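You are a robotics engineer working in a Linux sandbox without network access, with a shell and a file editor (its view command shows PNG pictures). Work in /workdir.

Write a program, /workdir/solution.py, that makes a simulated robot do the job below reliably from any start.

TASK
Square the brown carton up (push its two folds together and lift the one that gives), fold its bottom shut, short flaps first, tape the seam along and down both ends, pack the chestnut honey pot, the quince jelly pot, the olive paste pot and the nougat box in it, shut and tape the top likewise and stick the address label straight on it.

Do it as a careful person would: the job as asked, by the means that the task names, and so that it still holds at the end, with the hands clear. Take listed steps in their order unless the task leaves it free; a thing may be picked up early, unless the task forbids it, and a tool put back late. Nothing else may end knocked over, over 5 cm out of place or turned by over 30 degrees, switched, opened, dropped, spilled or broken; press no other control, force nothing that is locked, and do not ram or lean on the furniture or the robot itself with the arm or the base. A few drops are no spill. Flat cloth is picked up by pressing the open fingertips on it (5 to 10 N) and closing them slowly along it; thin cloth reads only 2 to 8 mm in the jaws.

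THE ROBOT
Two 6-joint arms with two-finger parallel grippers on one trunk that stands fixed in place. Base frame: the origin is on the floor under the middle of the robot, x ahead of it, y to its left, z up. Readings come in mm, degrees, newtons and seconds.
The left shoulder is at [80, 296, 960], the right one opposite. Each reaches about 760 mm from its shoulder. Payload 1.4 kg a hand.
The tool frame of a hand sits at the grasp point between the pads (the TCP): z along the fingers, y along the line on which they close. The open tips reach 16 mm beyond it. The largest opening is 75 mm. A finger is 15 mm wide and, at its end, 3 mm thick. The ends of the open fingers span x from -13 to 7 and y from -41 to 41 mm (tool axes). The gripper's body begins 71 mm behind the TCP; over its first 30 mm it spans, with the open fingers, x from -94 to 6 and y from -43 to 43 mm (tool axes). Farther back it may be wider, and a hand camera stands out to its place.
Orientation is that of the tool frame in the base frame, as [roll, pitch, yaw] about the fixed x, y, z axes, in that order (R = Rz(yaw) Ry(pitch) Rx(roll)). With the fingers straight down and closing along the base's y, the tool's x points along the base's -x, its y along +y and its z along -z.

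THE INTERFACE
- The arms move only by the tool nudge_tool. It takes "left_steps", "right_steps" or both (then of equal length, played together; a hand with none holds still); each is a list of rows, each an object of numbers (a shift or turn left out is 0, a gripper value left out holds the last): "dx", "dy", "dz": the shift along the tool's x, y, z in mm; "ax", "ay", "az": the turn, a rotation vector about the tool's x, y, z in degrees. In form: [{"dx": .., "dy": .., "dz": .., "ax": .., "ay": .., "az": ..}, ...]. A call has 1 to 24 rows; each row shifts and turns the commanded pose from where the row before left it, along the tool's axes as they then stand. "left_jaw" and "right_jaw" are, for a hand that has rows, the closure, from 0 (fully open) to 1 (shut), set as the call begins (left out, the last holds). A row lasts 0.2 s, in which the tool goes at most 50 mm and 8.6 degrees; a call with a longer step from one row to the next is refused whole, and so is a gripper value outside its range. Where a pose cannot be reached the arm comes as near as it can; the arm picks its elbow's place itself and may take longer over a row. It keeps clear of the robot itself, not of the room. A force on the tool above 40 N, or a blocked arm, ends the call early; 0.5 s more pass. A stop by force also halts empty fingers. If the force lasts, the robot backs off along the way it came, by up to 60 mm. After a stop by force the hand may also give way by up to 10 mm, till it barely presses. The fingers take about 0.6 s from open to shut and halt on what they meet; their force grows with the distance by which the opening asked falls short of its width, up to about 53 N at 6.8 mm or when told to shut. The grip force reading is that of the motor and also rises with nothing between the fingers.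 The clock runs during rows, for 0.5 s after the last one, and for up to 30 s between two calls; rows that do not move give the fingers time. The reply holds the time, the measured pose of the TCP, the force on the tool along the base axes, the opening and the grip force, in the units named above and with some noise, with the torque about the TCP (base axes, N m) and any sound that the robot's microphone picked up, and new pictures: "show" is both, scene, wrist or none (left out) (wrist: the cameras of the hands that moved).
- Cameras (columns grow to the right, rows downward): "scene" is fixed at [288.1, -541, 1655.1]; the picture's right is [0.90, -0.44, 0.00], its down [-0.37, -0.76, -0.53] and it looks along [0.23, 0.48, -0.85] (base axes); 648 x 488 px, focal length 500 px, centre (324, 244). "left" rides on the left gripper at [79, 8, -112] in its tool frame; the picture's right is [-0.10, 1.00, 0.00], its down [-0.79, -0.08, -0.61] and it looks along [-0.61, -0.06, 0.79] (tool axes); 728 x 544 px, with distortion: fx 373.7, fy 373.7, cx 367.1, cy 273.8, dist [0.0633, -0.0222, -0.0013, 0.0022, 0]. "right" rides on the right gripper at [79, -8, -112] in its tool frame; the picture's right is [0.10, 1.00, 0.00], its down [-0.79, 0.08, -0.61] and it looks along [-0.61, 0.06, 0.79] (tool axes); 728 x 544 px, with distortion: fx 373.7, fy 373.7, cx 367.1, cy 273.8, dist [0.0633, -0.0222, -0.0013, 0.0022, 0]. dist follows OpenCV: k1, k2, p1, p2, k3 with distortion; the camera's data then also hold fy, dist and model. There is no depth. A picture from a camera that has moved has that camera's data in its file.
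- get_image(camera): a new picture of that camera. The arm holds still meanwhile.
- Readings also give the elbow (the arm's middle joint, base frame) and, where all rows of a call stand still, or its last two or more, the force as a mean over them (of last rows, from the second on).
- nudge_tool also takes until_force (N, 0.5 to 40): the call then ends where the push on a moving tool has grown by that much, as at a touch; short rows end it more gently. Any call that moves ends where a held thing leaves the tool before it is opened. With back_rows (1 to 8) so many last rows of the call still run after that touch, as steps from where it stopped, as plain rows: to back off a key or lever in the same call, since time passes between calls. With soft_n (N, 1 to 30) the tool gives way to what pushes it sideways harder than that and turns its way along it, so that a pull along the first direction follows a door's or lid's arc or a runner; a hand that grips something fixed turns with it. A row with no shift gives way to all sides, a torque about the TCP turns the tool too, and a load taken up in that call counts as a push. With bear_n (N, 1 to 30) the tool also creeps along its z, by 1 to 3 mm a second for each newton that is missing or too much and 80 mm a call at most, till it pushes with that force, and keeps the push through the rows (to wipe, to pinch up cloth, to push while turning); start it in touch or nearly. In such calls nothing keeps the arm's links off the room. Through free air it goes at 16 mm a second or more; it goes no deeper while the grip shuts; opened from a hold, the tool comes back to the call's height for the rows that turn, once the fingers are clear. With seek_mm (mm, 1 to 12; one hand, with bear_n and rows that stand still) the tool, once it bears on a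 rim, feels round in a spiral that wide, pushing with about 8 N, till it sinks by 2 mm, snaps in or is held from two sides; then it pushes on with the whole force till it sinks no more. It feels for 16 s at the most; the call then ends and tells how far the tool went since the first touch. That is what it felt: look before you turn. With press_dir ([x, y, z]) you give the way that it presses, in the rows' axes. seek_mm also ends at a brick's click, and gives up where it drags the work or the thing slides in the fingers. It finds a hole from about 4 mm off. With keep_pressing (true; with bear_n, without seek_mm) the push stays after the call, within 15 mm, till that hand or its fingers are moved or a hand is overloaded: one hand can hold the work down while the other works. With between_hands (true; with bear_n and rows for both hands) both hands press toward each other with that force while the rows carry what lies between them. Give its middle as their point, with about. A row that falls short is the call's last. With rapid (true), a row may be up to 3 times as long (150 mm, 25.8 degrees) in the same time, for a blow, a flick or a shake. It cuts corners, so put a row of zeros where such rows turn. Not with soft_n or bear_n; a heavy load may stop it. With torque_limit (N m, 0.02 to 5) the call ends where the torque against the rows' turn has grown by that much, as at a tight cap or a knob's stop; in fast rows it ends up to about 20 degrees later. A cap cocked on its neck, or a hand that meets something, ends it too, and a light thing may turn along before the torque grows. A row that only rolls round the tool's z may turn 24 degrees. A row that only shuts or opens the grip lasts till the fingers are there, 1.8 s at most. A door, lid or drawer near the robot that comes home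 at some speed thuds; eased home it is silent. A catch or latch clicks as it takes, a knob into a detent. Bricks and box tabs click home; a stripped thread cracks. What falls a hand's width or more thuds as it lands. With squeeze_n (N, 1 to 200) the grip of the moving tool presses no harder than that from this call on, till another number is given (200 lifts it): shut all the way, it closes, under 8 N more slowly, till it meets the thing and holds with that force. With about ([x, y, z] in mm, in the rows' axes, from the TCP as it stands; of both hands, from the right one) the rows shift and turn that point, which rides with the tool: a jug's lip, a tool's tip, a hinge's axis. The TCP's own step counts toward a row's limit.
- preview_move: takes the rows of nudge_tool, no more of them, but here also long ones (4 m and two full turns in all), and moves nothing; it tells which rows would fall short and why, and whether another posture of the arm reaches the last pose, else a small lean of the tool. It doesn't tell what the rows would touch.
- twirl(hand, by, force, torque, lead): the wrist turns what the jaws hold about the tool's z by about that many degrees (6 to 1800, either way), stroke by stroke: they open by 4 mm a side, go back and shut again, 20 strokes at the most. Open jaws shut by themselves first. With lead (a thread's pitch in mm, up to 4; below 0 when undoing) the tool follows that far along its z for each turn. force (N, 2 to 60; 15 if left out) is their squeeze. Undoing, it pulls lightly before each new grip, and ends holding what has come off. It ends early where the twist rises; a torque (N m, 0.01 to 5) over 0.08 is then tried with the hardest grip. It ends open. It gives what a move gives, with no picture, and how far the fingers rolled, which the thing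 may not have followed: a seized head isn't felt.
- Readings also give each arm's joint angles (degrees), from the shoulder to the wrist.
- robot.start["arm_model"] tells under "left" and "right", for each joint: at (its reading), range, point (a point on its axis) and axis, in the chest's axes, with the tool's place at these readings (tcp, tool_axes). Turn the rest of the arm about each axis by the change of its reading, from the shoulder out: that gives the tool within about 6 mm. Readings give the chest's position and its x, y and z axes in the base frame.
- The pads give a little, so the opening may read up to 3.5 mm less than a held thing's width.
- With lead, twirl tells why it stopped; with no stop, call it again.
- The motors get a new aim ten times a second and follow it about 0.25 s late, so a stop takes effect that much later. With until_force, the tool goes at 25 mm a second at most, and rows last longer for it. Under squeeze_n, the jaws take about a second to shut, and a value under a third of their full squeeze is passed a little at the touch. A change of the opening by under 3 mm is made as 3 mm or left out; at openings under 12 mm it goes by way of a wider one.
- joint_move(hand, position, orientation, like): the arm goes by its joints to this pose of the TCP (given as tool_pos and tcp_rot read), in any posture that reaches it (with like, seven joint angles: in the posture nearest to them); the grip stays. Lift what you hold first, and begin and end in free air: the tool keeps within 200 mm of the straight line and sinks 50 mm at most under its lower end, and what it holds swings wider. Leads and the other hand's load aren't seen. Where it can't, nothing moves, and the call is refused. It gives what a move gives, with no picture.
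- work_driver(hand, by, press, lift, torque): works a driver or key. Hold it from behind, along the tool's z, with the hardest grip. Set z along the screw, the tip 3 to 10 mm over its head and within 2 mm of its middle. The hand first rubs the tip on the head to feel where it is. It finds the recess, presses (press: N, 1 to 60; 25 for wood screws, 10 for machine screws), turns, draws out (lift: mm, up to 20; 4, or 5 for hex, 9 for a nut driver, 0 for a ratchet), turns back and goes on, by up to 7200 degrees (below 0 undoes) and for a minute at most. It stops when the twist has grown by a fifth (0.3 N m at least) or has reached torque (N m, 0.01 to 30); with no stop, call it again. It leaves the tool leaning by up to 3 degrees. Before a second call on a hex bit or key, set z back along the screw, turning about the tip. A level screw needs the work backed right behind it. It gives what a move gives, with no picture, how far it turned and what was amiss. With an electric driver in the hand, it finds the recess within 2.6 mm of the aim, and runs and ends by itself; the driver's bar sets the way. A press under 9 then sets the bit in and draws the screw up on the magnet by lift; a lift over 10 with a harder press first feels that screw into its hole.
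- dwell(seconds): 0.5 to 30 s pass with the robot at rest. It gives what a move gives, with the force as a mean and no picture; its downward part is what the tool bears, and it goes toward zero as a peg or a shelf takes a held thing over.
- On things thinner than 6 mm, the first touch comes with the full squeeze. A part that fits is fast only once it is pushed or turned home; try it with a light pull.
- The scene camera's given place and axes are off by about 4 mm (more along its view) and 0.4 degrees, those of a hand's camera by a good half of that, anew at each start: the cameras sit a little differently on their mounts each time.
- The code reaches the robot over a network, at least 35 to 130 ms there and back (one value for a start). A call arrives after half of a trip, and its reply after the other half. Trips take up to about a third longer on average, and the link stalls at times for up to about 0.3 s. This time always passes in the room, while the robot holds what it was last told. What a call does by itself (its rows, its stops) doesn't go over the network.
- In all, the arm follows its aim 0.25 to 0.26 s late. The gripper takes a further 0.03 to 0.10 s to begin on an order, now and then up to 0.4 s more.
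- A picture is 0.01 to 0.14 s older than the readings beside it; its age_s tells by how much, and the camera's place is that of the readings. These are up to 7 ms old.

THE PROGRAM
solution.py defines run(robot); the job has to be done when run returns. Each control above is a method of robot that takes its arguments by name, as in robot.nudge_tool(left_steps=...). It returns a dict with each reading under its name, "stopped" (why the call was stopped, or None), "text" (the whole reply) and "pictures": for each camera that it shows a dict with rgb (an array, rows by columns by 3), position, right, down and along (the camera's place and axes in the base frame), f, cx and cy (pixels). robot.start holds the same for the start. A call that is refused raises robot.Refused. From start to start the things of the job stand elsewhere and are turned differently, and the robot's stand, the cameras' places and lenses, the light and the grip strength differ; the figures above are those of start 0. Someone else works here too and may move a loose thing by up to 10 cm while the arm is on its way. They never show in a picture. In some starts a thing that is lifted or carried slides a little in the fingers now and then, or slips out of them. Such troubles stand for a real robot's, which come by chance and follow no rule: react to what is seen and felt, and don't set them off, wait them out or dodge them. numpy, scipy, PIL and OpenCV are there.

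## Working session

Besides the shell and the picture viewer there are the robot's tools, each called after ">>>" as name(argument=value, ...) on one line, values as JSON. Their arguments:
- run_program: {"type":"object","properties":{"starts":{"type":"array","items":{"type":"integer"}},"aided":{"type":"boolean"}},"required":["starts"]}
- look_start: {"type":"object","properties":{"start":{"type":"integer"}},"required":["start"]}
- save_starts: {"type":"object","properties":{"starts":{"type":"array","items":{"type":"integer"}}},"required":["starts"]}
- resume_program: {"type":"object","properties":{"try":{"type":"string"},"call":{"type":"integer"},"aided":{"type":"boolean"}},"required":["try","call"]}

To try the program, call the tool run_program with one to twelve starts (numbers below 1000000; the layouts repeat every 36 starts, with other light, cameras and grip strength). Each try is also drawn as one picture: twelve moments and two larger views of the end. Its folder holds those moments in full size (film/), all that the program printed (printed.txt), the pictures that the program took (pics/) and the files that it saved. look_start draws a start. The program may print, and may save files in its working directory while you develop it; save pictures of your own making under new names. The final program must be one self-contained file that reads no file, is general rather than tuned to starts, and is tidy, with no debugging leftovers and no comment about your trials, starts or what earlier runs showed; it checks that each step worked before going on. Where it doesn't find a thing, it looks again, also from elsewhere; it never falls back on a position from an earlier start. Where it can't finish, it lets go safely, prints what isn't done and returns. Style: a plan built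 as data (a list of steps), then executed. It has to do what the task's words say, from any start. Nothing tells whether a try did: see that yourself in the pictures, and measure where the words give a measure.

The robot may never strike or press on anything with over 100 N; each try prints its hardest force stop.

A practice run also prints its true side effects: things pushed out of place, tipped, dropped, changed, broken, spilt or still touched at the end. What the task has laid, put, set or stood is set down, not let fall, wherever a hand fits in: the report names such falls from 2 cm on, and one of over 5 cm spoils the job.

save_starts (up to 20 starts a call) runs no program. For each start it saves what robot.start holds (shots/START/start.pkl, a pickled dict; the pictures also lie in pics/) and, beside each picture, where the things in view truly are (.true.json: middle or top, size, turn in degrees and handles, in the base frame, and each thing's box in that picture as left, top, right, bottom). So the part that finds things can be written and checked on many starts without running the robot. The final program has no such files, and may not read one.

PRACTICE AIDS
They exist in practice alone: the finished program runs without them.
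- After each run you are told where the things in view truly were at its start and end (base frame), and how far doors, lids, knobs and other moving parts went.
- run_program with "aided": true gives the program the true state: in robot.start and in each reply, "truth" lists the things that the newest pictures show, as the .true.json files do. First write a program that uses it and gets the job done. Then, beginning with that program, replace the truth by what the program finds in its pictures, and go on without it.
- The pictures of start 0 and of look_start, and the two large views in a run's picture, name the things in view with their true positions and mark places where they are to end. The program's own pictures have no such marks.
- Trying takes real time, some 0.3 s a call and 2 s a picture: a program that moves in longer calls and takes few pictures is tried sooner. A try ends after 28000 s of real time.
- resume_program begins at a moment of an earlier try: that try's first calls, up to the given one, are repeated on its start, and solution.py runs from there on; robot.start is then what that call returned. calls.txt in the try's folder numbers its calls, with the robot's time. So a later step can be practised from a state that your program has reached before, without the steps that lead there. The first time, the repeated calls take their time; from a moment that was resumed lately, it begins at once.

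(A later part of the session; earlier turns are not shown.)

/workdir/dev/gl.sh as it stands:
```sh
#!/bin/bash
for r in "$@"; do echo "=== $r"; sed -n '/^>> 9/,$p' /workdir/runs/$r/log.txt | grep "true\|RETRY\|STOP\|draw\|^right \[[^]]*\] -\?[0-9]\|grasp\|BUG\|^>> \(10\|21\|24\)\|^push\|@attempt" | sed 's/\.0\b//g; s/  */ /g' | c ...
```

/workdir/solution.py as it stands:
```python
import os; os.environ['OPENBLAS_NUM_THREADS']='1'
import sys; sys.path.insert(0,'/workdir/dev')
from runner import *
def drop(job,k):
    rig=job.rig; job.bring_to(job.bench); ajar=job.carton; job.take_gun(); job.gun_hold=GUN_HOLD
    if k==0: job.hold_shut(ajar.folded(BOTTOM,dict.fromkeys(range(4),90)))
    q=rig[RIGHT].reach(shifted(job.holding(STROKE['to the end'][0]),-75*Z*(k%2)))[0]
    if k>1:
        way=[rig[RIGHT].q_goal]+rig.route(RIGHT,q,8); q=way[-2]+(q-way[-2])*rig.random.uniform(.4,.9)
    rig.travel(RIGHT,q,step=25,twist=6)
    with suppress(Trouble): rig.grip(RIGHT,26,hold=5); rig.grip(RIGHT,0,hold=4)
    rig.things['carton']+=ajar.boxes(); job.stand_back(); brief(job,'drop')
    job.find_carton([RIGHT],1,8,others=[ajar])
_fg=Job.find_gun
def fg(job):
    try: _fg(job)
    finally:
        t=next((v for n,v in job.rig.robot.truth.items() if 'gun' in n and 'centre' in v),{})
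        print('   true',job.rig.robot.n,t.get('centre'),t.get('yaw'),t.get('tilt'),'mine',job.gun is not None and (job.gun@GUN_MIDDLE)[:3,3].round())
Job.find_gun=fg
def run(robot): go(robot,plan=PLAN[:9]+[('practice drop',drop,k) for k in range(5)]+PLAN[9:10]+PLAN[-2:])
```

>>> run_program(starts=[260,265,299], aided=true)

```text
start 260: the program ran to its end; ended at 1467 s after 803 calls; force stops 0; side effects: none; picture: runs/117_start260/film.png
truly, at the start (base frame, mm): brown carton middle [449.0, -51.0, 722.0], turned -77.0 degrees; chestnut honey pot middle [427.0, 157.0, 753.0], turned -100.0 degrees; brown carton inside top [406.0, -61.0, 803.0], turned -77.0 degrees; quince jelly pot middle [400.0, 242.0, 753.0], turned -33.0 degrees; olive paste pot middle [342.0, 353.0, 753.0], turned 53.0 degrees; nougat box middle [469.0, 353.0, 755.0], turned 147.0 degrees; address label middle [590.0, 212.0, 795.0], turned -89.0 degrees; brown carton left bottom flap middle [358.0, -41.0, 728.0], turned to 0.0 degrees (shut 90.0, open 0.0); brown carton front bottom flap middle [360.0, -71.0, 722.0], turned to 0.0 degrees (shut 90.0, open 0.0); brown carton left wall middle [443.0, -21.0, 728.0], turned to 2.0 degrees (shut 90.0, open 0.0); label feeder middle [616.0, 212.0, 757.0], turned -89.0 degrees; brown carton back bottom flap middle [396.0, -227.0, 731.0], turned to 0.0 degrees (shut 90.0, open 0.0); brown carton right bottom flap middle [407.0, -255.0, 725.0], turned to -0.0 degrees (shut 90.0, open 0.0); brown carton left top flap middle [528.0, -2.0, 728.0], turned to 0.0 degrees (shut 90.0, open 0.0); brown carton back wall middle [485.0, -206.0, 731.0], turned to 178.0 degrees (shut 90.0, open 0.0); brown carton front top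 flap middle [539.0, -30.0, 722.0], turned to 0.0 degrees (shut 90.0, open 0.0)
truly, at the end (base frame, mm): brown carton middle [488.0, -94.0, 851.0], turned 121.0 degrees; chestnut honey pot middle [427.0, 157.0, 753.0], turned -100.0 degrees; brown carton inside top [418.0, -136.0, 896.0], turned 121.0 degrees; quince jelly pot middle [400.0, 242.0, 753.0], turned -33.0 degrees; olive paste pot middle [342.0, 353.0, 753.0], turned 53.0 degrees; nougat box middle [469.0, 353.0, 755.0], turned 147.0 degrees; brown carton back wall middle [347.0, -179.0, 851.0], turned to 90.0 degrees (shut 90.0, open 0.0); brown carton back bottom flap middle [382.0, -158.0, 902.0], turned to 90.2 degrees (shut 90.0, open 0.0); brown carton left bottom flap middle [454.0, -198.0, 898.0], turned to 89.9 degrees (shut 90.0, open 0.0); brown carton left wall middle [475.0, -232.0, 851.0], turned to 90.0 degrees (shut 90.0, open 0.0); brown carton back top flap middle [348.0, -179.0, 760.0], turned to 0.2 degrees (shut 90.0, open 0.0); red tape gun middle [449.0, -460.0, 749.0], turned 7.0 degrees; brown carton right bottom flap middle [381.0, -75.0, 898.0], turned to 89.9 degrees (shut 90.0, open 0.0); brown carton front bottom flap middle [453.0, -115.0, 902.0], turned to 90.2 degrees (shut 90.0, open 0.0); brown carton left top flap middle [474.0, -231.0, 764.0], turned to 1.7 degrees (shut 90.0, open 0.0); brown carton right wall middle [360.0, -41.0, 851.0], turned to 90.0 degrees (shut 90.0, open 0.0)
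truly, parts that move: brown carton left bottom flap turns from 90 (shut) to 0 (open) degrees: 0 at the start, -1.1 to 95.5 on the way, 89.9 at the end; brown carton front bottom flap turns from 90 (shut) to 0 (open) degrees: 0 at the start, -0.5 to 90.3 on the way, 90.2 at the end; brown carton left wall turns from 90 (shut) to 0 (open) degrees: 2 at the start, 2 to 133.5 on the way, 90 at the end; brown carton back bottom flap turns from 90 (shut) to 0 (open) degrees: 0 at the start, -60.7 to 90.3 on the way, 90.2 at the end; brown carton right bottom flap turns from 90 (shut) to 0 (open) degrees: -0 at the start, -10.9 to 91.2 on the way, 89.9 at the end; brown carton left top flap turns from 90 (shut) to 0 (open) degrees: 0 at the start, -0.4 to 1.8 on the way, 1.7 at the end; brown carton back wall turns from 90 (shut) to 0 (open) degrees: 178 at the start, 46.5 to 178 on the way, 90 at the end; brown carton front top flap turns from 90 (shut) to 0 (open) degrees: 0 at the start, -0.7 to 2.8 on the way, 2 at the end
done 1917s cpu97

start 265: the program ran to its end; ended at 1404 s after 807 calls; force stops 0; side effects: none; picture: runs/117_start265/film.png
truly, at the start (base frame, mm): brown carton middle [399.0, -224.0, 722.0], turned -101.0 degrees; chestnut honey pot middle [366.0, -6.0, 753.0], turned -16.0 degrees; brown carton inside top [356.0, -215.0, 803.0], turned -101.0 degrees; quince jelly pot middle [385.0, 82.0, 753.0], turned 166.0 degrees; olive paste pot middle [391.0, 177.0, 753.0], turned -12.0 degrees; nougat box middle [553.0, 198.0, 755.0], turned -94.0 degrees; address label middle [573.0, 63.0, 795.0], turned -117.0 degrees; brown carton left bottom flap middle [319.0, -178.0, 728.0], turned to 0.0 degrees (shut 90.0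, open 0.0); brown carton left wall middle [405.0, -194.0, 728.0], turned to 2.0 degrees (shut 90.0, open 0.0); brown carton front bottom flap middle [310.0, -206.0, 722.0], turned to 0.0 degrees (shut 90.0, open 0.0); brown carton left top flap middle [491.0, -211.0, 728.0], turned to 0.0 degrees (shut 90.0, open 0.0); brown carton front top flap middle [489.0, -242.0, 722.0], turned to 0.0 degrees (shut 90.0, open 0.0); brown carton back bottom flap middle [279.0, -363.0, 731.0], turned to 0.0 degrees (shut 90.0, open 0.0); brown carton back wall middle [369.0, -381.0, 731.0], turned to 178.0 degrees (shut 90.0, open 0.0); brown carton right bottom flap middle [277.0, -393.0, 725.0], turned to -0.0 degrees (shut 90.0, open 0.0); brown carton right wall middle [363.0, -411.0, 725.0], turned to 2.0 degrees (shut 90.0, open 0.0)
truly, at the end (base frame, mm): brown carton middle [479.0, -85.0, 851.0], turned 123.0 degrees; brown carton inside top [411.0, -130.0, 896.0], turned 123.0 degrees; nougat box middle [553.0, 198.0, 755.0], turned -94.0 degrees; address label middle [573.0, 63.0, 795.0], turned -117.0 degrees; brown carton back wall middle [343.0, -175.0, 851.0], turned to 90.0 degrees (shut 90.0, open 0.0); brown carton back bottom flap middle [377.0, -153.0, 902.0], turned to 90.2 degrees (shut 90.0, open 0.0); brown carton left bottom flap middle [450.0, -190.0, 898.0], turned to 90.0 degrees (shut 90.0, open 0.0); brown carton left wall middle [473.0, -224.0, 851.0], turned to 90.0 degrees (shut 90.0, open 0.0); brown carton back top flap middle [343.0, -175.0, 760.0], turned to 0.8 degrees (shut 90.0, open 0.0); brown carton front bottom flap middle [445.0, -108.0, 902.0], turned to 90.3 degrees (shut 90.0, open 0.0); brown carton right bottom flap middle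 [372.0, -71.0, 898.0], turned to 90.0 degrees (shut 90.0, open 0.0); brown carton left top flap middle [473.0, -223.0, 764.0], turned to 0.5 degrees (shut 90.0, open 0.0); brown carton right wall middle [349.0, -37.0, 851.0], turned to 90.0 degrees (shut 90.0, open 0.0); red tape gun middle [454.0, -596.0, 749.0], turned 21.0 degrees; brown carton right top flap middle [350.0, -37.0, 764.0], turned to -0.0 degrees (shut 90.0, open 0.0)
truly, parts that move: brown carton left bottom flap turns from 90 (shut) to 0 (open) degrees: 0 at the start, -0.3 to 96.8 on the way, 90 at the end; brown carton left wall turns from 90 (shut) to 0 (open) degrees: 2 at the start, 2 to 131 on the way, 90 at the end; brown carton front bottom flap turns from 90 (shut) to 0 (open) degrees: 0 at the start, -0.2 to 90.3 on the way, 90.3 at the end; brown carton left top flap turns from 90 (shut) to 0 (open) degrees: 0 at the start, -0.4 to 1.4 on the way, 0.5 at the end; brown carton front top flap turns from 90 (shut) to 0 (open) degrees: 0 at the start, -0.5 to 2.2 on the way, 0.2 at the end; brown carton back bottom flap turns from 90 (shut) to 0 (open) degrees: 0 at the start, -50.3 to 90.3 on the way, 90.2 at the end; brown carton back wall turns from 90 (shut) to 0 (open) degrees: 178 at the start, 49 to 178 on the way, 90 at the end; brown carton right bottom flap turns from 90 (shut) to 0 (open) degrees: -0 at the start, -5 to 97.4 on the way, 90 at the end
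done 1864s cpu94

start 299: the program ran to its end; ended at 1430 s after 815 calls; force stops 0; side effects: none; picture: runs/117_start299/film.png
truly, at the start (base frame, mm): brown carton middle [326.0, -43.0, 722.0], turned -71.0 degrees; chestnut honey pot middle [355.0, 233.0, 753.0], turned -57.0 degrees; brown carton inside top [283.0, -57.0, 803.0], turned -71.0 degrees; quince jelly pot middle [348.0, 328.0, 753.0], turned -76.0 degrees; olive paste pot middle [438.0, 159.0, 753.0], turned -2.0 degrees; nougat box middle [271.0, 182.0, 755.0], turned 91.0 degrees; address label middle [561.0, 127.0, 795.0], turned -75.0 degrees; brown carton left wall middle [316.0, -14.0, 728.0], turned to 2.0 degrees (shut 90.0, open 0.0); brown carton left bottom flap middle [233.0, -43.0, 728.0], turned to 0.0 degrees (shut 90.0, open 0.0); brown carton front bottom flap middle [239.0, -72.0, 722.0], turned to 0.0 degrees (shut 90.0, open 0.0); brown carton left top flap middle [398.0, 14.0, 728.0], turned to 0.0 degrees (shut 90.0, open 0.0); brown carton back wall middle [378.0, -194.0, 731.0], turned to 178.0 degrees (shut 90.0, open 0.0); brown carton front top flap middle [412.0, -13.0, 722.0], turned to 0.0 degrees (shut 90.0, open 0.0); brown carton back bottom flap middle [291.0, -224.0, 731.0], turned to 0.0 degrees (shut 90.0, open 0.0); brown carton back top flap middle [464.0, -164.0, 731.0], turned to 0.0 degrees (shut 90.0, open 0.0); brown carton right wall middle [388.0, -222.0, 725.0], turned to 2.0 degrees (shut 90.0, open 0.0)
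truly, at the end (base frame, mm): brown carton middle [485.0, -94.0, 851.0], turned 122.0 degrees; chestnut honey pot middle [355.0, 233.0, 753.0], turned -57.0 degrees; brown carton inside top [416.0, -138.0, 896.0], turned 122.0 degrees; quince jelly pot middle [348.0, 328.0, 753.0], turned -76.0 degrees; olive paste pot middle [414.0, 451.0, 753.0], turned 96.0 degrees; nougat box middle [271.0, 182.0, 755.0], turned 91.0 degrees; address label middle [570.0, 154.0, 795.0], turned -79.0 degrees; brown carton back wall middle [347.0, -182.0, 851.0], turned to 90.0 degrees (shut 90.0, open 0.0); brown carton back bottom flap middle [381.0, -160.0, 902.0], turned to 90.2 degrees (shut 90.0, open 0.0); brown carton left bottom flap middle [454.0, -198.0, 898.0], turned to 90.0 degrees (shut 90.0, open 0.0); brown carton left wall middle [476.0, -233.0, 851.0], turned to 90.0 degrees (shut 90.0, open 0.0); red tape gun middle [415.0, -410.0, 749.0], turned 30.0 degrees; brown carton back top flap middle [347.0, -182.0, 760.0], turned to 0.5 degrees (shut 90.0, open 0.0); brown carton front bottom flap middle [451.0, -116.0, 902.0], turned to 90.3 degrees (shut 90.0, open 0.0); brown carton right bottom flap middle [378.0, -78.0, 898.0], turned to 90.0 degrees (shut 90.0, open 0.0); brown carton left top flap middle [475.0, -232.0, 764.0], turned to 1.4 degrees (shut 90.0, open 0.0)
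truly, parts that move: brown carton left wall turns from 90 (shut) to 0 (open) degrees: 2 at the start, 2 to 131.7 on the way, 90 at the end; brown carton left bottom flap turns from 90 (shut) to 0 (open) degrees: 0 at the start, 0 to 96.5 on the way, 90 at the end; brown carton front bottom flap turns from 90 (shut) to 0 (open) degrees: 0 at the start, -2.6 to 90.3 on the way, 90.3 at the end; brown carton left top flap turns from 90 (shut) to 0 (open) degrees: 0 at the start, 0 to 1.7 on the way, 1.4 at the end; brown carton back wall turns from 90 (shut) to 0 (open) degrees: 178 at the start, 48.3 to 178 on the way, 90 at the end; brown carton front top flap turns from 90 (shut) to 0 (open) degrees: 0 at the start, -0.9 to 4.2 on the way, 0.6 at the end; brown carton back bottom flap turns from 90 (shut) to 0 (open) degrees: 0 at the start, -60.2 to 90.3 on the way, 90.2 at the end; brown carton back top flap turns from 90 (shut) to 0 (open) degrees: 0 at the start, -1.7 to 1.8 on the way, 0.5 at the end
done 1906s cpu93
```

```bash
cd /workdir && cp dev/solution_110.py solution.py; for s in 260 265 299; do echo == $s; dev/gl.sh 117_start$s | grep -v "grasp\|===\|^>>" | sed 's/ mine.*//; s/ true [0-9]* //; s/, /,/g; s/^right \[[^]]*\]/R/; s/\(R -[0-9]*\).*/\1/' | tr '\n' ';'; echo; done; grep -n "!address\|!label\|RETRY" runs/117_*/log.txt | sed 's/\[end\].*!add/add/' | cut -c1-170; grep -h "   gun " runs/117_*/log.txt | awk '{printf "%s/%s ",$(NF-1),$NF}'; grep -h "\[drop\]" runs/117_*/log.txt | grep -o "C\[[^ ]* y[0-9]*" | tr '\n' ' '
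```

```text
== 260
[451,-459,749] 7 0;[402,-453,749] 36 0;[618,-485,769] 116 90; draw [ 5.6 -0.4 11.2] [-22.5 19.6 0.8]; draw [ 5.9 -1.4 10.5] [-83.1 20.8 1.5];[530,-466,782] 127 90;R -32;[421,-440,749] 151 0;[416,-419,749] 52 0;[466,-408,749] 36 0;[410,-415,749] 51 0;[610,-368,749] 98 0; draw [ 6.3 1. 12.1] [-17.4 -3.7 -0.8]; draw [ 5.3 1.3 11.2] [-75.5 -16.6 0. ];[518,-384,749] 103 0;[409,-418,749] 54 0;[544,-365,769] 104 90; draw [ 6.6 0.4 14.9] [-32.7 1. 1. ]; draw [ 5.8 -0.5 14.3] [-84.7 11.7 2. ];[479,-418,769] 90 90;R -46;[421,-465,749] 150 0;[417,-422,749] 48 0; STOP#590 stopped in row 6 (right hand): the held thing left the tool; the commanded pose is now the measured ; STOP#591 stopped (right hand): the held thing left the tool; the commanded pose is now the measured one;RETRY stopped in row 6 (right hand): the held thing left the tool; the commanded pose is now the measured one;[415,-445,749] 47 0;[544,-429,769] 127 90;R -36;RETRY the right fingers are held up;[539,-416,749] 138 0;[472,-417,749] 84 0;[405,-452,749] 36 0;[449,-460,749] 7 0;
== 265
[454,-594,749] 20 0;[442,-580,749] 33 0;[622,-414,769] 123 90;[391,-575,769] 122 90;R -48;[419,-417,749] 130 0;[443,-570,749] 38 0;[511,-539,749] 32 0;[615,-411,769] 128 90;R -31;[424,-442,749] -135 0;[600,-435,769] 122 90;R -34;RETRY the gun is not in the fingers;[631,-428,749] 128 0; draw [ 5. 1.4 10.2] [-26.3 -14.9 -1.7]; draw [ 6. 0.9 11.9] [-77.7 -34.6 -1.1];[550,-464,749] 130 0;[483,-535,749] 74 0;[444,-577,749] 36 0;[477,-559,749] 32 0;[443,-579,749] 32 0;[454,-596,749] 21 0;
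== 299
[416,-407,749] 29 0;[410,-426,749] 38 0;[673,-386,770] -172 90; draw [6. 0.1 2.1] [-58.1 -1.7 -22.5]; draw [6.1 0.1 1.6] [-97.3 -18.3 -22.9];[549,-408,769] -175 90;R -33; STOP#406 stopped in row 4 (right hand): the held thing left the tool; the commanded pose is now the measured ;RETRY stopped in row 4 (right hand): the held thing left the tool; the commanded pose is now the measured one;[551,-327,749] 159 0;[464,-367,749] 91 0;[473,-378,749] 37 0;[405,-427,749] 38 0;[599,-520,769] 125 90;R -42;[383,-398,749] 174 0;[553,-376,769] 126 90;R -43;[377,-418,749] 128 0;[583,-493,769] 110 90;R -40;RETRY the gun is not in the fingers;[619,-491,749] 118 0; draw [ 6.2 -0.1 9. ] [-25.7 4.2 -1.2]; draw [ 5.8 -0.3 8.8] [-83. 14. -0.4];[532,-474,749] 121 0;[457,-447,749] 73 0; STOP#771 stopped in row 4 (right hand): the held thing left the tool; the commanded pose is now the measured ;RETRY stopped in row 4 (right hand): the held thing left the tool; the commanded pose is now the measured one;[429,-444,749] 42 0;[415,-410,749] 30 0;
runs/117_start260/log.txt:381:RETRY stopped in row 6 (right hand): the held thing left the tool; the commanded pose is now the measured one
runs/117_start260/log.txt:432:RETRY the right fingers are held up
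runs/117_start265/log.txt:346:RETRY the gun is not in the fingers
runs/117_start299/log.txt:65:   address labe[570,154,795] y-79 t0 bB-24 fB-0 lB1 rB-11 C[490,-40,722] y-100 t0 lw67 bT0 rT0
runs/117_start299/log.txt:234:RETRY stopped in row 4 (right hand): the held thing left the tool; the commanded pose is now the measured one
runs/117_start299/log.txt:423:RETRY the gun is not in the fingers
runs/117_start299/log.txt:504:RETRY stopped in row 4 (right hand): the held thing left the tool; the commanded pose is now the measured one
2/0.71 2/0.71 3/0.71 2/0.75 3/0.64 2/0.68 2/0.75 2/0.7 3/0.71 3/0.72 3/0.79 2/0.76 2/0.75 3/0.77 2/0.7 2/0.75 3/0.73 2/0.76 2/0.76 2/0.77 3/0.73 3/0.68 3/0.77 3/0.76 3/0.72 3/0.77 2/0.68 2/0.79 2/0.72 3/0.79 3/0.73 2/0.79 2/0.74 2/0.77 2/0.78 2/0.77 3/0.73 3/0.78 3/0.75 3/0.69 2/0.73 2/0.7 3/0.71 3/0.57 2/0.69 2/0.73 2/0.77 2/0.71 3/0.71 3/0.77 3/0.72 2/0.78 2/0.75 2/0.72 2/0.68 2/0.73 2/0.76 3/0.72 3/0.7 C[488,-67,851] y123 C[477,-47,851] y121 C[477,-47,851] y121 C[443,17,851] y118 C[490,-83,851] y118 C[485,-20,851] y100 C[487,-63,851] y117 C[470,-33,851] y115 C[476,-57,851] y121 C[476,-57,851] y121 C[489,-33,851] y93 C[480,-57,851] y112 C[490,-81,851] y119 C[455,-8,851] y116 C[491,-82,851] y120 
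```

```bash
cd /workdir && sed -n 376,381p runs/117_start260/log.txt | cut -c1-120; sed -n '230,234p;499,504p' runs/117_start299/log.txt | cut -c1-120; sed -n '8,66p' runs/117_start299/log.txt | grep -v "tilt\|off [0-9]\|tip \|WHY\|best room\|gaps\|clear per" | cut -c1-150
```

```text
   true 582 [417.0, -422.0, 749.0] 48.0 0 mine [ 415. -418.  749.]
   grasp [ 0.8  0.3  1.   0.2  0.1 -0.2] 21.8
   in hand [-1.3 -0.6 -1.1  0.   0.  -0. ] 0.63
  STOP#590 stopped in row 6 (right hand): the held thing left the tool; the commanded pose is now the measured one
  STOP#591 stopped (right hand): the held thing left the tool; the commanded pose is now the measured one
RETRY stopped in row 6 (right hand): the held thing left the tool; the commanded pose is now the measured one
turn [-142.   -18.4  -19.8  -58.1   88.8  -93.5] 83.0
right [ 9.2 32.3 63. ] -33.0 222.0 [ 482.3 -483.4    0. ] 121.0 107.0 438.0
   grasp [-1.2 -1.  -0.4 -0.4  0.2  0.4] 54.0
  STOP#406 stopped in row 4 (right hand): the held thing left the tool; the commanded pose is now the measured one
RETRY stopped in row 4 (right hand): the held thing left the tool; the commanded pose is now the measured one
  row 246 -42 36 | 232 0 -42 | F 6 -2 -4 | L 3 0 19 | 16s
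  row 258 -40 33 | 240 4 -40 | F 1 -1 -7 | L 2 1 19 | 16s
  row 275 -36 35 | 267 2 -38 | F -4 3 -6 | L 2 1 19 | 16s
rips 16 0 1
  STOP#771 stopped in row 4 (right hand): the held thing left the tool; the commanded pose is now the measured one
RETRY stopped in row 4 (right hand): the held thing left the tool; the commanded pose is now the measured one
   gun [ 559.9 -378.9] 29 0.0 2 0.73
   true 57 [416.0, -407.0, 749.0] 29.0 0 mine [ 412. -404.  749.]
table 206.0 538.0 bench [ 420. -120.] [380. -55.]
   [end] #58 bB0 rB-0 C[326,-43,722] y-71 t0 bT0 rT-0
== 1 call 58 t104.8
>> 2 lay the carton out 122s
right [10.9  8.8 31.4] [375.3 -22.3 889.6] [ 79.2  48.  -37.8] [ 45.3 -39.8 -79.8]
slide [321.7 -42.5  19.2] [478.7 -36.3  -8.6] 180
olive paste pot [28.2 21.5  0.9] 1.0 0 1
gone 6
   grasp [-1.1 -0.4  0.1 -0.2  0.5  0.3] 51.1
off [ 0.1 -0.8 -0.5 -0.3  0.1 -0.5] [-3.9 -2.6  2. ]
aside olive paste pot [406.2 452.1]
left [30.3 23.9  0.2] [286.5  -1.  747. ] [  -0.2    0.2 -100. ] [  -0.2    0.2 -100. ]
right [49.  20.4  0. ] [ 370.1 -246.1  747. ] [   0.     0.1 -100. ] [   0.     0.1 -100. ]
   [end] #95 bB0 fB0 lB0 rB-0 C[485,-36,722] y-99 t0 lw2 bT0 fT0 rT-0
== 2 call 95 t165.3
>> 3 square the carton up 196s
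hold [33.  33.   0.1]
hook [54.5 25.   1. ] [ 60.2  -8.8 -79.4]
   [pinned] #129 bB-27 fB-0 lB0 rB0 C[485,-36,722] y-99 t0 lw2 !olive paste [414,451,753] y96 t0 bT0 fT0 rT0
       l p[349.9 -96.3 728.8] lag[-22.4   8.2 -28.5] [ 0.1  8.8 -0.7] F[-5.3 -0.1 25.4] w0.0 q[ 66  59  85  15 118 -38]
       r p[ 254.9 -392.9 1011.9] lag[-2.2 -0.3  1.5] [-0.1  0.7  0.4] F[ 0.3  0.8 -0.6] w0.0 q[-25 -15 111  71  90   1]
   [raised] #144 bB-24 fB5 lB1 rB-25 C[488,-44,728] y-101 t5 lw118 bT0 fT0 rT0
       l p[351.3 -97.8 729.4] lag[-23.8   9.7 -29. ] [-0.2  9.   0.5] F[-7.8  3.  22.6] w0.0 q[ 66  59  85  15 118 -39]
       r p[386.2 -71.8 903.5] lag[-1.3  7.6  5.6] [1.9 0.5 0.3] F[  2.5 -12.    4.5] w70.2 q[ 14  26 112  19  38  38]
   found (0.0, 0.0) (0.58, 0.0) (0.9, 0.0) (0.0, 0.0) (0.0, 0.0)
   #155 v2 fit [486.9 -42.   -9.3] o68 B[  0   0 -25 -10] T[0 1 1 0]
   [end] #156 !address labe[570,154,795] y-79 t0 bB-24 fB-0 lB1 rB-11 C[490,-40,722] y-100 t0 lw67 bT0 rT0
== 3 call 156 t262.6
```

```bash
cd /workdir; ls src dev | head -100; wc -l src/*.py solution.py; cmp solution.py dev/solution_110.py && echo same
```

```text
dev:
__pycache__
auto.sh
build.py
cal.pkl
cal1.py
cal2.py
cal3.py
cal4.py
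cal5.py
cal6.py
cam.py
crop.py
dry.py
dv.py
ed.py
final.py
fit.py
gl.sh
hand.py
issues.sh
k1.py
kin.py
layouts.py
lg.sh
lib.py
m1.py
m2.py
m3.py
main.py
mem.sh
mon.sh
mont.py
montage.py
postures.npy
probe_guard.py
pv.py
runner.py
sim.py
simgun.py
solution_110.py
src_ctx10
src_ctx11
src_ctx12
src_ctx13
src_ctx14
src_ctx15
src_ctx16
src_ctx17
src_ctx18
src_ctx8
src_ctx9
strokes.py
stub.sh
stub_drop.py
t1.py
t10.py
t11.py
t12.py
t13.py
t14.py
t15.py
t16.py
t17.py
t18.py
t19.py
t2.py
t20.py
t21.py
t22.py
t23.py
t24.py
t25.py
t26.py
t27.py
t3.py
t4.py
t5.py
t6.py
t7.py
t8.py
t9.py
verify.py
worlds.pkl
worlds.py
x1.py

src:
a_geom.py
b_vision.py
c_rig.py
d_carton.py
d_things.py
e_job.py
f_square.py
g_flaps.py
h_goods.py
i_tape.py
j_label.py
k_run.py
   320 src/a_geom.py
   233 src/b_vision.py
   425 src/c_rig.py
   210 src/d_carton.py
   202 src/d_things.py
   292 src/e_job.py
   258 src/f_square.py
   276 src/g_flaps.py
   131 src/h_goods.py
   316 src/i_tape.py
    79 src/j_label.py
    38 src/k_run.py
  2599 solution.py
  5379 total
same
```

```bash
cd /workdir; cat src/e_job.py
```

```text
# ---------------------------------------------------------------- the job

def HOOK(*a): pass


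SEAM = spin(2, 122.0) @ X
FAR = np.cross(SEAM, Z)

# The gun's roller along the seam and above it, the gun's lean, and its push ahead and down in N.
STROKE = {
    'to the end': [(-55, -40, -20, 0, 0), (-32, -42, -46, 0, 0), (-26, -44, -46, 0, 0), (-20, -44, -46, 1, 0)],
    'make it take': [(-20, -44, -46, 5, 0), (-20, -42, -49, 5, 0), (-20, -40, -52, 6, 0), (-20, -37, -55, 8, 0)],
    'up': [*[(-20, up, -46, 5, 0) for up in (-33, -21, -9)], (-20, -4, -44, 1, 0), (-22, 14, -35, 0, 0)],
    'onto the top': [(-10, 16, -24, 0, 0), (0, 15, -12, 0, 0), (6, 12, 0, 0, 2), (11, 12, 0, 0, 6)],
    'along': [(along, 12, 0, 0, 6) for along in (32, 45, 60, 75, 90, 105)],
    'on': [(105 + 2 * lean - lean // 60 * 5, 12, lean, 0, 6) for lean in range(10, 61, 10)],
    'round the edge': [(224, 12, 62, 0, 2), (246, 14, 70, 0, 0), (248, -2, 70, 0, 0), (246, -9, 70, -1, 0)],
    'down': [(246, up, lean, -4, 0) for up, lean in ((-9, 70), (-21, 67), (-33, 63))],
    'tilt back': [(246, -42, 58, -4, 0), (246, -42, 51, -3, 0), (246, -42, 44, -3, 0)],
    'cut': [(246, -42, lean, -3, 0) for lean in (36, 28, 22)]}

BENCH, PACKING = vec(420, -120), vec(380, -55)
ATTEMPTS = 4
RAISED = -28.0
HOOKING = {LEFT: 30.0, RIGHT: 70.0}
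FIXED = ('feeder', 'label', 'leaflet', 'gun')


def squared(carton):
    """How the flat carton will lie once it has been pushed open and has sprung back."""
    return carton.changed(opened=58).folded(BOTTOM, {BACK: RAISED})


def seam_of(carton):
    """The frame at the right end of the seam on top: x along the seam, z up."""
    along = carton.outward(carton.wall_toward(SEAM))
    return pose(carton.frame[:3, 3], axes(Z, along)) @ pose((-LENGTH / 2 - CARD, 0, HINGE[FRONT] + CARD / 2))


def first_possible(action, choices):
    for choice in choices[:-1]:
        try:
            return action(choice)
        except NoRoom:
            pass
    return action(choices[-1])


class Job:
    def __init__(self, robot):
        self.rig = Rig(robot)
        self.carton = self.gun = self.gun_home = self.gun_rest = self.gun_laying = self.label = None
        self.front = self.side = self.bench = self.packing = None
        self.gun_hold, self.views = GUN_HOLD, []
        self.loose, self.taped, self.passing, self.troubled = list(GOODS), set(), [], False

    def attempt(self, step, *arguments):
        """Does a step; where it goes wrong, lets go, sees how the carton has been left and begins anew."""
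        self.rig.leeway = 0.0
        for count in range(1, ATTEMPTS + 1):
            self.troubled = count > 1
            try:
                if self.troubled and self.carton and max(state.opened for state in [self.carton, *self.passing]) > FLAT:
                    self.find_carton(HANDS, 4, 8, others=[*map(self.carton.let_go_at, self.passing[::-2])])
                    self.clear_hands()
                self.passing = []
                return step(self, *arguments)
            except Exception as trouble:
                print('RETRY', trouble if isinstance(trouble, Trouble) else 'BUG' + __import__('traceback').format_exc())
                self.rig.leeway += 3.5 * isinstance(trouble, NoRoom)
                self.stand_back()
                if count == ATTEMPTS:
                    raise Trouble(str(trouble)) from trouble

    def stand_back(self):
        """Sets down what the hands carry, lets go and takes them out of the way."""
        for hand in (RIGHT, LEFT, RIGHT):
            for action in (self.put_back, self.release, self.rig.park):
                with suppress(Exception):
                    action(hand)

    def put_back(self, hand):
        rig, arm = self.rig, self.rig[hand]
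        if arm.carried == 'gun' and arm.width > 1.2:
            self.put_gun()
        elif arm.carried and arm.width > 1.2:
            rig.travel(hand, shifted(arm.taken_at, 70 * Z), step=25, twist=6)
            rig.move({hand: arm.taken_at}, step=6)
        arm.carry()

    def release(self, hand):
        arm = self.rig[hand]
        for back in (45, 35):
            if not arm.carried and (arm.taken_at is not None or self.rig.clearance(hand, arm.q) < 5):
                self.let_go(hand, min(arm.width + 12, 75), back)

    # ---- finding things

    def keep(self, carton):
        self.carton = carton
        self.rig.things['carton'] = carton.boxes()

    def survey(self):
        """Finds the flat carton and, from pictures of it, how far the joints are off their readings."""
        rig = self.rig
        rig.things['unknown'] = [block((170, 1000), (-800, 600), (TABLE, TABLE + 85)),
                                 block((640, 1000), (-600, 200), (TABLE, 1050))]
        views = [rig.picture(hand) for hand in HANDS]
        for hand in HANDS:
            rig.park(hand)
        views.append(rig.picture('scene'))
        spot = spot_flat_carton(views)
        for y in (-150, -350, 50):
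            if spot is None:
                views += filter(None, [rig.look(RIGHT if y < 0 else LEFT, vec(430, y, TABLE), X * 0.3 - Z, 420)])
                spot = spot_flat_carton(views)
        if spot is None:
            raise Trouble('the flat carton is not to be seen')
        middle = Carton(spot).frame[:3, 3]
        for hand in HANDS:
            views += rig.tour(hand, middle, 8)
            rig.park(hand)
        spread = np.r_[ARM_SPREAD, ARM_SPREAD, SCENE_SPREAD]
        for _ in range(2):
            fit = Fit(flat_shape, spot, (30, 30, 6), views, 48, sway=rig.camera_pose, extra_spread=spread)
            for view in views:
                view.frame = rig.camera_pose(view, fit.extra)
            spot = right_way_round(fit.values, views)
            if norm(spot - fit.values) < 1:
                break
        if fit.quality < 0.5:
            raise Trouble('what was taken for the flat carton does not have its shape')
        for hand, errors in zip(HANDS, fit.extra[:-6].reshape(2, -1)):
            rig[hand].calibrate(errors)
        rig.scene_error = fit.extra[-6:]
        self.keep(Carton(spot))
        self.views = views[2:]

    def search(self, name, spot):
        """Looks over the table from more and more places till spot(views) finds a thing."""
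        for x, y in [(x, y) for x in (150, 350) for y in (250, 0, -250, -500)] + [(None, None)]:
            found = spot(self.views)
            if found is not None:
                return found
            if x is not None:
                self.views += filter(None, [self.rig.look(LEFT if y >= 0 else RIGHT, vec(self.front + x, y, TABLE),
                                                          vec(x / 500, 0, -1), 400)])
        raise Trouble(f'the {name} is not to be seen')

    def find_the_rest(self):
        """Finds the table's edges and what else stands on it."""
        rig, views = self.rig, self.views
        self.front = -table_edge(views, -X, np.arange(-450, -90, 4.0), np.arange(-700, 300, 15.0))
        middle = vec(self.front + 170, self.carton.spot[1] + 290, TABLE + 30)
        looks = {LEFT: [(vec(-30, 40, 0), -Z), (vec(40, -60, 0), vec(1, -.3, -1)), (vec(70, 40, 0), vec(.6, -.6, -1))],
                 RIGHT: [(vec(20, -60, 0), vec(.4, 1, -1)), (vec(280, -390, 50), vec(1, 0, -.6))]}
        self.views = views[:1]
        for hand in HANDS:
            self.views += filter(None, [rig.look(hand, middle + by, sight, 380) for by, sight in looks[hand]])
            if hand == LEFT:
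                rig.park(hand)
        self.side = table_edge(views + self.views, Y, np.arange(250, 650, 4.0), self.front + np.arange(20, 600, 15.0))
        rig.things['leaflet'] = self.search('leaflet', lambda seen: spot_leaflet(seen + views[1::3], self.front))
        self.keep_label(self.search('label', spot_label))
        for name in GOODS:
            rig.things[name] = [self.search(name, lambda seen: self.spot(name, seen, middle, 330))]
        del rig.things['unknown'][1:]
        self.find_gun()
        del rig.things['unknown']
        self.bench, self.packing = self.stand_near(BENCH, (570, 440)), self.stand_near(PACKING, (470, 530))
        print('table', self.front, self.side, 'bench', self.bench, self.packing)

    def screens(self, *skip):
        return [box.corners() for name, boxes in self.rig.things.items() if name not in skip for box in boxes]

    def room_around(self, outlines, wanted):
        """A cost for outlines (..., n, 3) that leave less than the wanted room to things that are to stay."""
        return sum(np.maximum(room - apart(outlines, box.corners()), 0)
                   for name, room in zip(FIXED, wanted) for box in self.rig.things[name][:3])

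    def stand_near(self, wish, reaches):
        """The nearest place where the carton has room to be worked on."""
        moves, far = table_moves(np.r_[wish, 0], 120, 5)
        outline = place(pose(np.r_[wish, 0], axes(Z, SEAM)), CORNERS * (LENGTH / 2 + CARD, WIDTH / 2 + CARD, 0))
        outlines = outline + moves[:, None, :3, 3]
        overhang = np.maximum(self.front - 25 - outlines[..., 0].min(1), 0)
        stretch = sum(np.maximum(norm(wish + moves[:, :2, 3] - shoulder_axis(hand)[:2]) - reach, 0)
                      for hand, reach in zip(HANDS, reaches))
        tight = self.room_around(outlines, (25, 25, 80, 25)) + np.maximum(-20 - moves[:, 0, 3], 0)
        return wish + moves[np.argmin(far + stretch + 3 * (tight + overhang)), :2, 3]

    def measure(self, views, guess, shear, flaps):
        """How well the carton fits these pictures, and how it stands; its angles may be off the guess by shear and flaps."""
        def carton(values):
            return guess.changed(spot=values[:3], opened=values[3], flaps=values[4:].reshape(2, 4))

        def fitted(start):
            return Fit(lambda values: {'taped card': carton(values).parts()},
                       np.r_[start.spot, start.opened, start.flaps.ravel()],
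                       np.r_[12, 12, 4, shear, spread.ravel()], views, 16, {'taped card': screens})
        spread, screens = np.where(guess.flaps == 90, 0.01, flaps), self.screens('carton', 'leaflet')
        fit = fitted(guess)
        end = guess.upper_end
        swung = swing_flaps(carton(fit.values), end, np.flatnonzero(spread[end] > 2), fit)
        if np.abs(swung.flaps - carton(fit.values).flaps).max() > 5:
            fit = max(fit, fitted(swung), key=lambda one: one.quality)
        found = carton(fit.values)
        return fit.quality * (fit.matched > 30), found.changed(flaps=np.where(guess.flaps == 90, 90, found.flaps))

    def find_carton(self, hands, shear=1.0, flaps=1.5, reach=110.0, others=()):
        """Looks at the carton, from more places if need be, and keeps it as it is found: as expected, or like others."""
        rig, views, carton, turned = self.rig, [self.rig.picture('scene')], self.carton, 20
        for angle, distance, enough in ((0, 400, 0.82), (45, 440, 0.78), (-45, 480, 0.72), (0, 520, 0.58)):
            for hand in hands:
                sight = unit((carton.frame[:3, 3] - shoulder_axis(hand)) * (1, 1, 0)) @ spin(2, angle)
                views += filter(None, [rig.look(hand, carton.frame[:3, 3], 0.7 * sight - Z, distance, firm=0.5)])
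            if angle < 0:
                reach, turned, shear = 170, 70, shear if self.taped else 16
            guesses = [carton.changed(opened=max(carton.opened + k * shear, FLAT)) for k in ((-1, 0, 1) if shear > 4 else (0,))]
            found = [self.measure(views, likeliest_place(views, guess, reach, range(-turned, turned + 1, 5)), shear, flaps)
                     for guess in (*guesses, *others)]
            if self.taped and any(other.tipped != carton.tipped for other in others):
                uneven = np.array([unevenness(views, state) for _, state in found])
                found = [(quality - 2 * more, state) for (quality, state), more in zip(found, uneven - uneven.min())]
            print('   found', *[(round(float(q), 2), s.tipped) for q, s in found])
            quality, best = max(found, key=lambda one: one[0])
            self.views = views  # dev
            if quality > enough:
                self.passing = []
                return self.keep(best)
        raise Trouble('the carton is not to be seen as it should be')

    # ---- hands at work

    def pick(self, hand, states, offers, width=0.0, skip=(), other=None):
        """The best of the ways on offer, while the carton goes through its states."""
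        work, self.passing = in_turn([state.boxes() for state in states]), states
        way = offers[0][self.rig.choose(hand, *offers, ('carton', *skip), width, work, other=other)]
        print(hand, self.rig.chosen, way[1, :3, 3], way[1, :3, 2] * 100, way[-1, :3, 2] * 100)
        return way

    def follow(self, ways, widths, outcome, force=5.0):
        """Takes hands to the beginnings of their ways and along them together, pushing ahead with their fingertips."""
        rig = self.rig
        for hand, way in ways.items():
            rig.travel(hand, way[0], jaws={hand: widths[hand]}, margin=15)
            rig.guide(hand, TIP)
        count, ahead = len(way), dict.fromkeys(ways, 0 * Z)
        for k in [0, *range(count), count - 1]:
            steps = {hand: place(way[k], TIP) - place(way[k - 1], TIP) for hand, way in ways.items()}
            ahead |= {hand: unit(step) for hand, step in steps.items() if k > 1 and norm(step) > 1}
            off = rig.glide({hand: way[k] for hand, way in ways.items()}, {hand: force * ahead[hand] for hand in ways}, 7, 4)
            print('   off', k, *[o[:3] for o in off.values()], *[rig[hand].force for hand in ways])
        self.keep(outcome)

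    def grasp(self, hand, before, frame, width, squeeze):
        """Takes the open fingers to a frame from one before it, and shuts them."""
        rig = self.rig
        rig.travel(hand, before, jaws={hand: width}, margin=15)
        rig.guide(hand, 0 * Z)
        for share in (0.15, 0.3, 0.8, 1):
            off = rig.glide({hand: partway(before, frame, share)}, step=10)
        if norm(off[hand][:3]) > 9:
            raise Trouble(f'the {hand} fingers are held up')
        rig.grip(hand, 0, hold=6, squeeze_n=squeeze)
        print('   grasp', off[hand], rig[hand].width)
        rig[hand].taken_at = frame
        return rig[hand].width

    def let_go(self, hand, width=20.0, back=55.0):
        self.rig.grip(hand, width, hold=4)
        self.rig.back_off(hand, back)

    def press(self, hand, frames, force):
        """Leads the fingertips through frames and presses them down at the last."""
        self.rig.guide(hand, TIP)
        for frame in frames:
            self.rig.glide({hand: frame})
        self.rig.glide({hand: frames[-1]}, {hand: -force * Z})

    def lift_off(self, hand, height=45.0):
        rig, frame = self.rig, self.rig[hand].led
        rig.glide({hand: frame})
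        rig.glide({hand: shifted(frame, height * Z)}, step=9)

    def leaning(self, count, spread=0.8, about=-Z):
        """Rotations of a hand that points more or less down, and how far each leans."""
        random = self.rig.random
        pointing = unit(random.normal(0, 1, (count, 3)) * (1, 1, 0) * random.uniform(0, spread, (count, 1)) + about)
        return axes(pointing, random.normal(0, 1, (count, 3))), np.degrees(np.arccos(-pointing[:, 2]))
```

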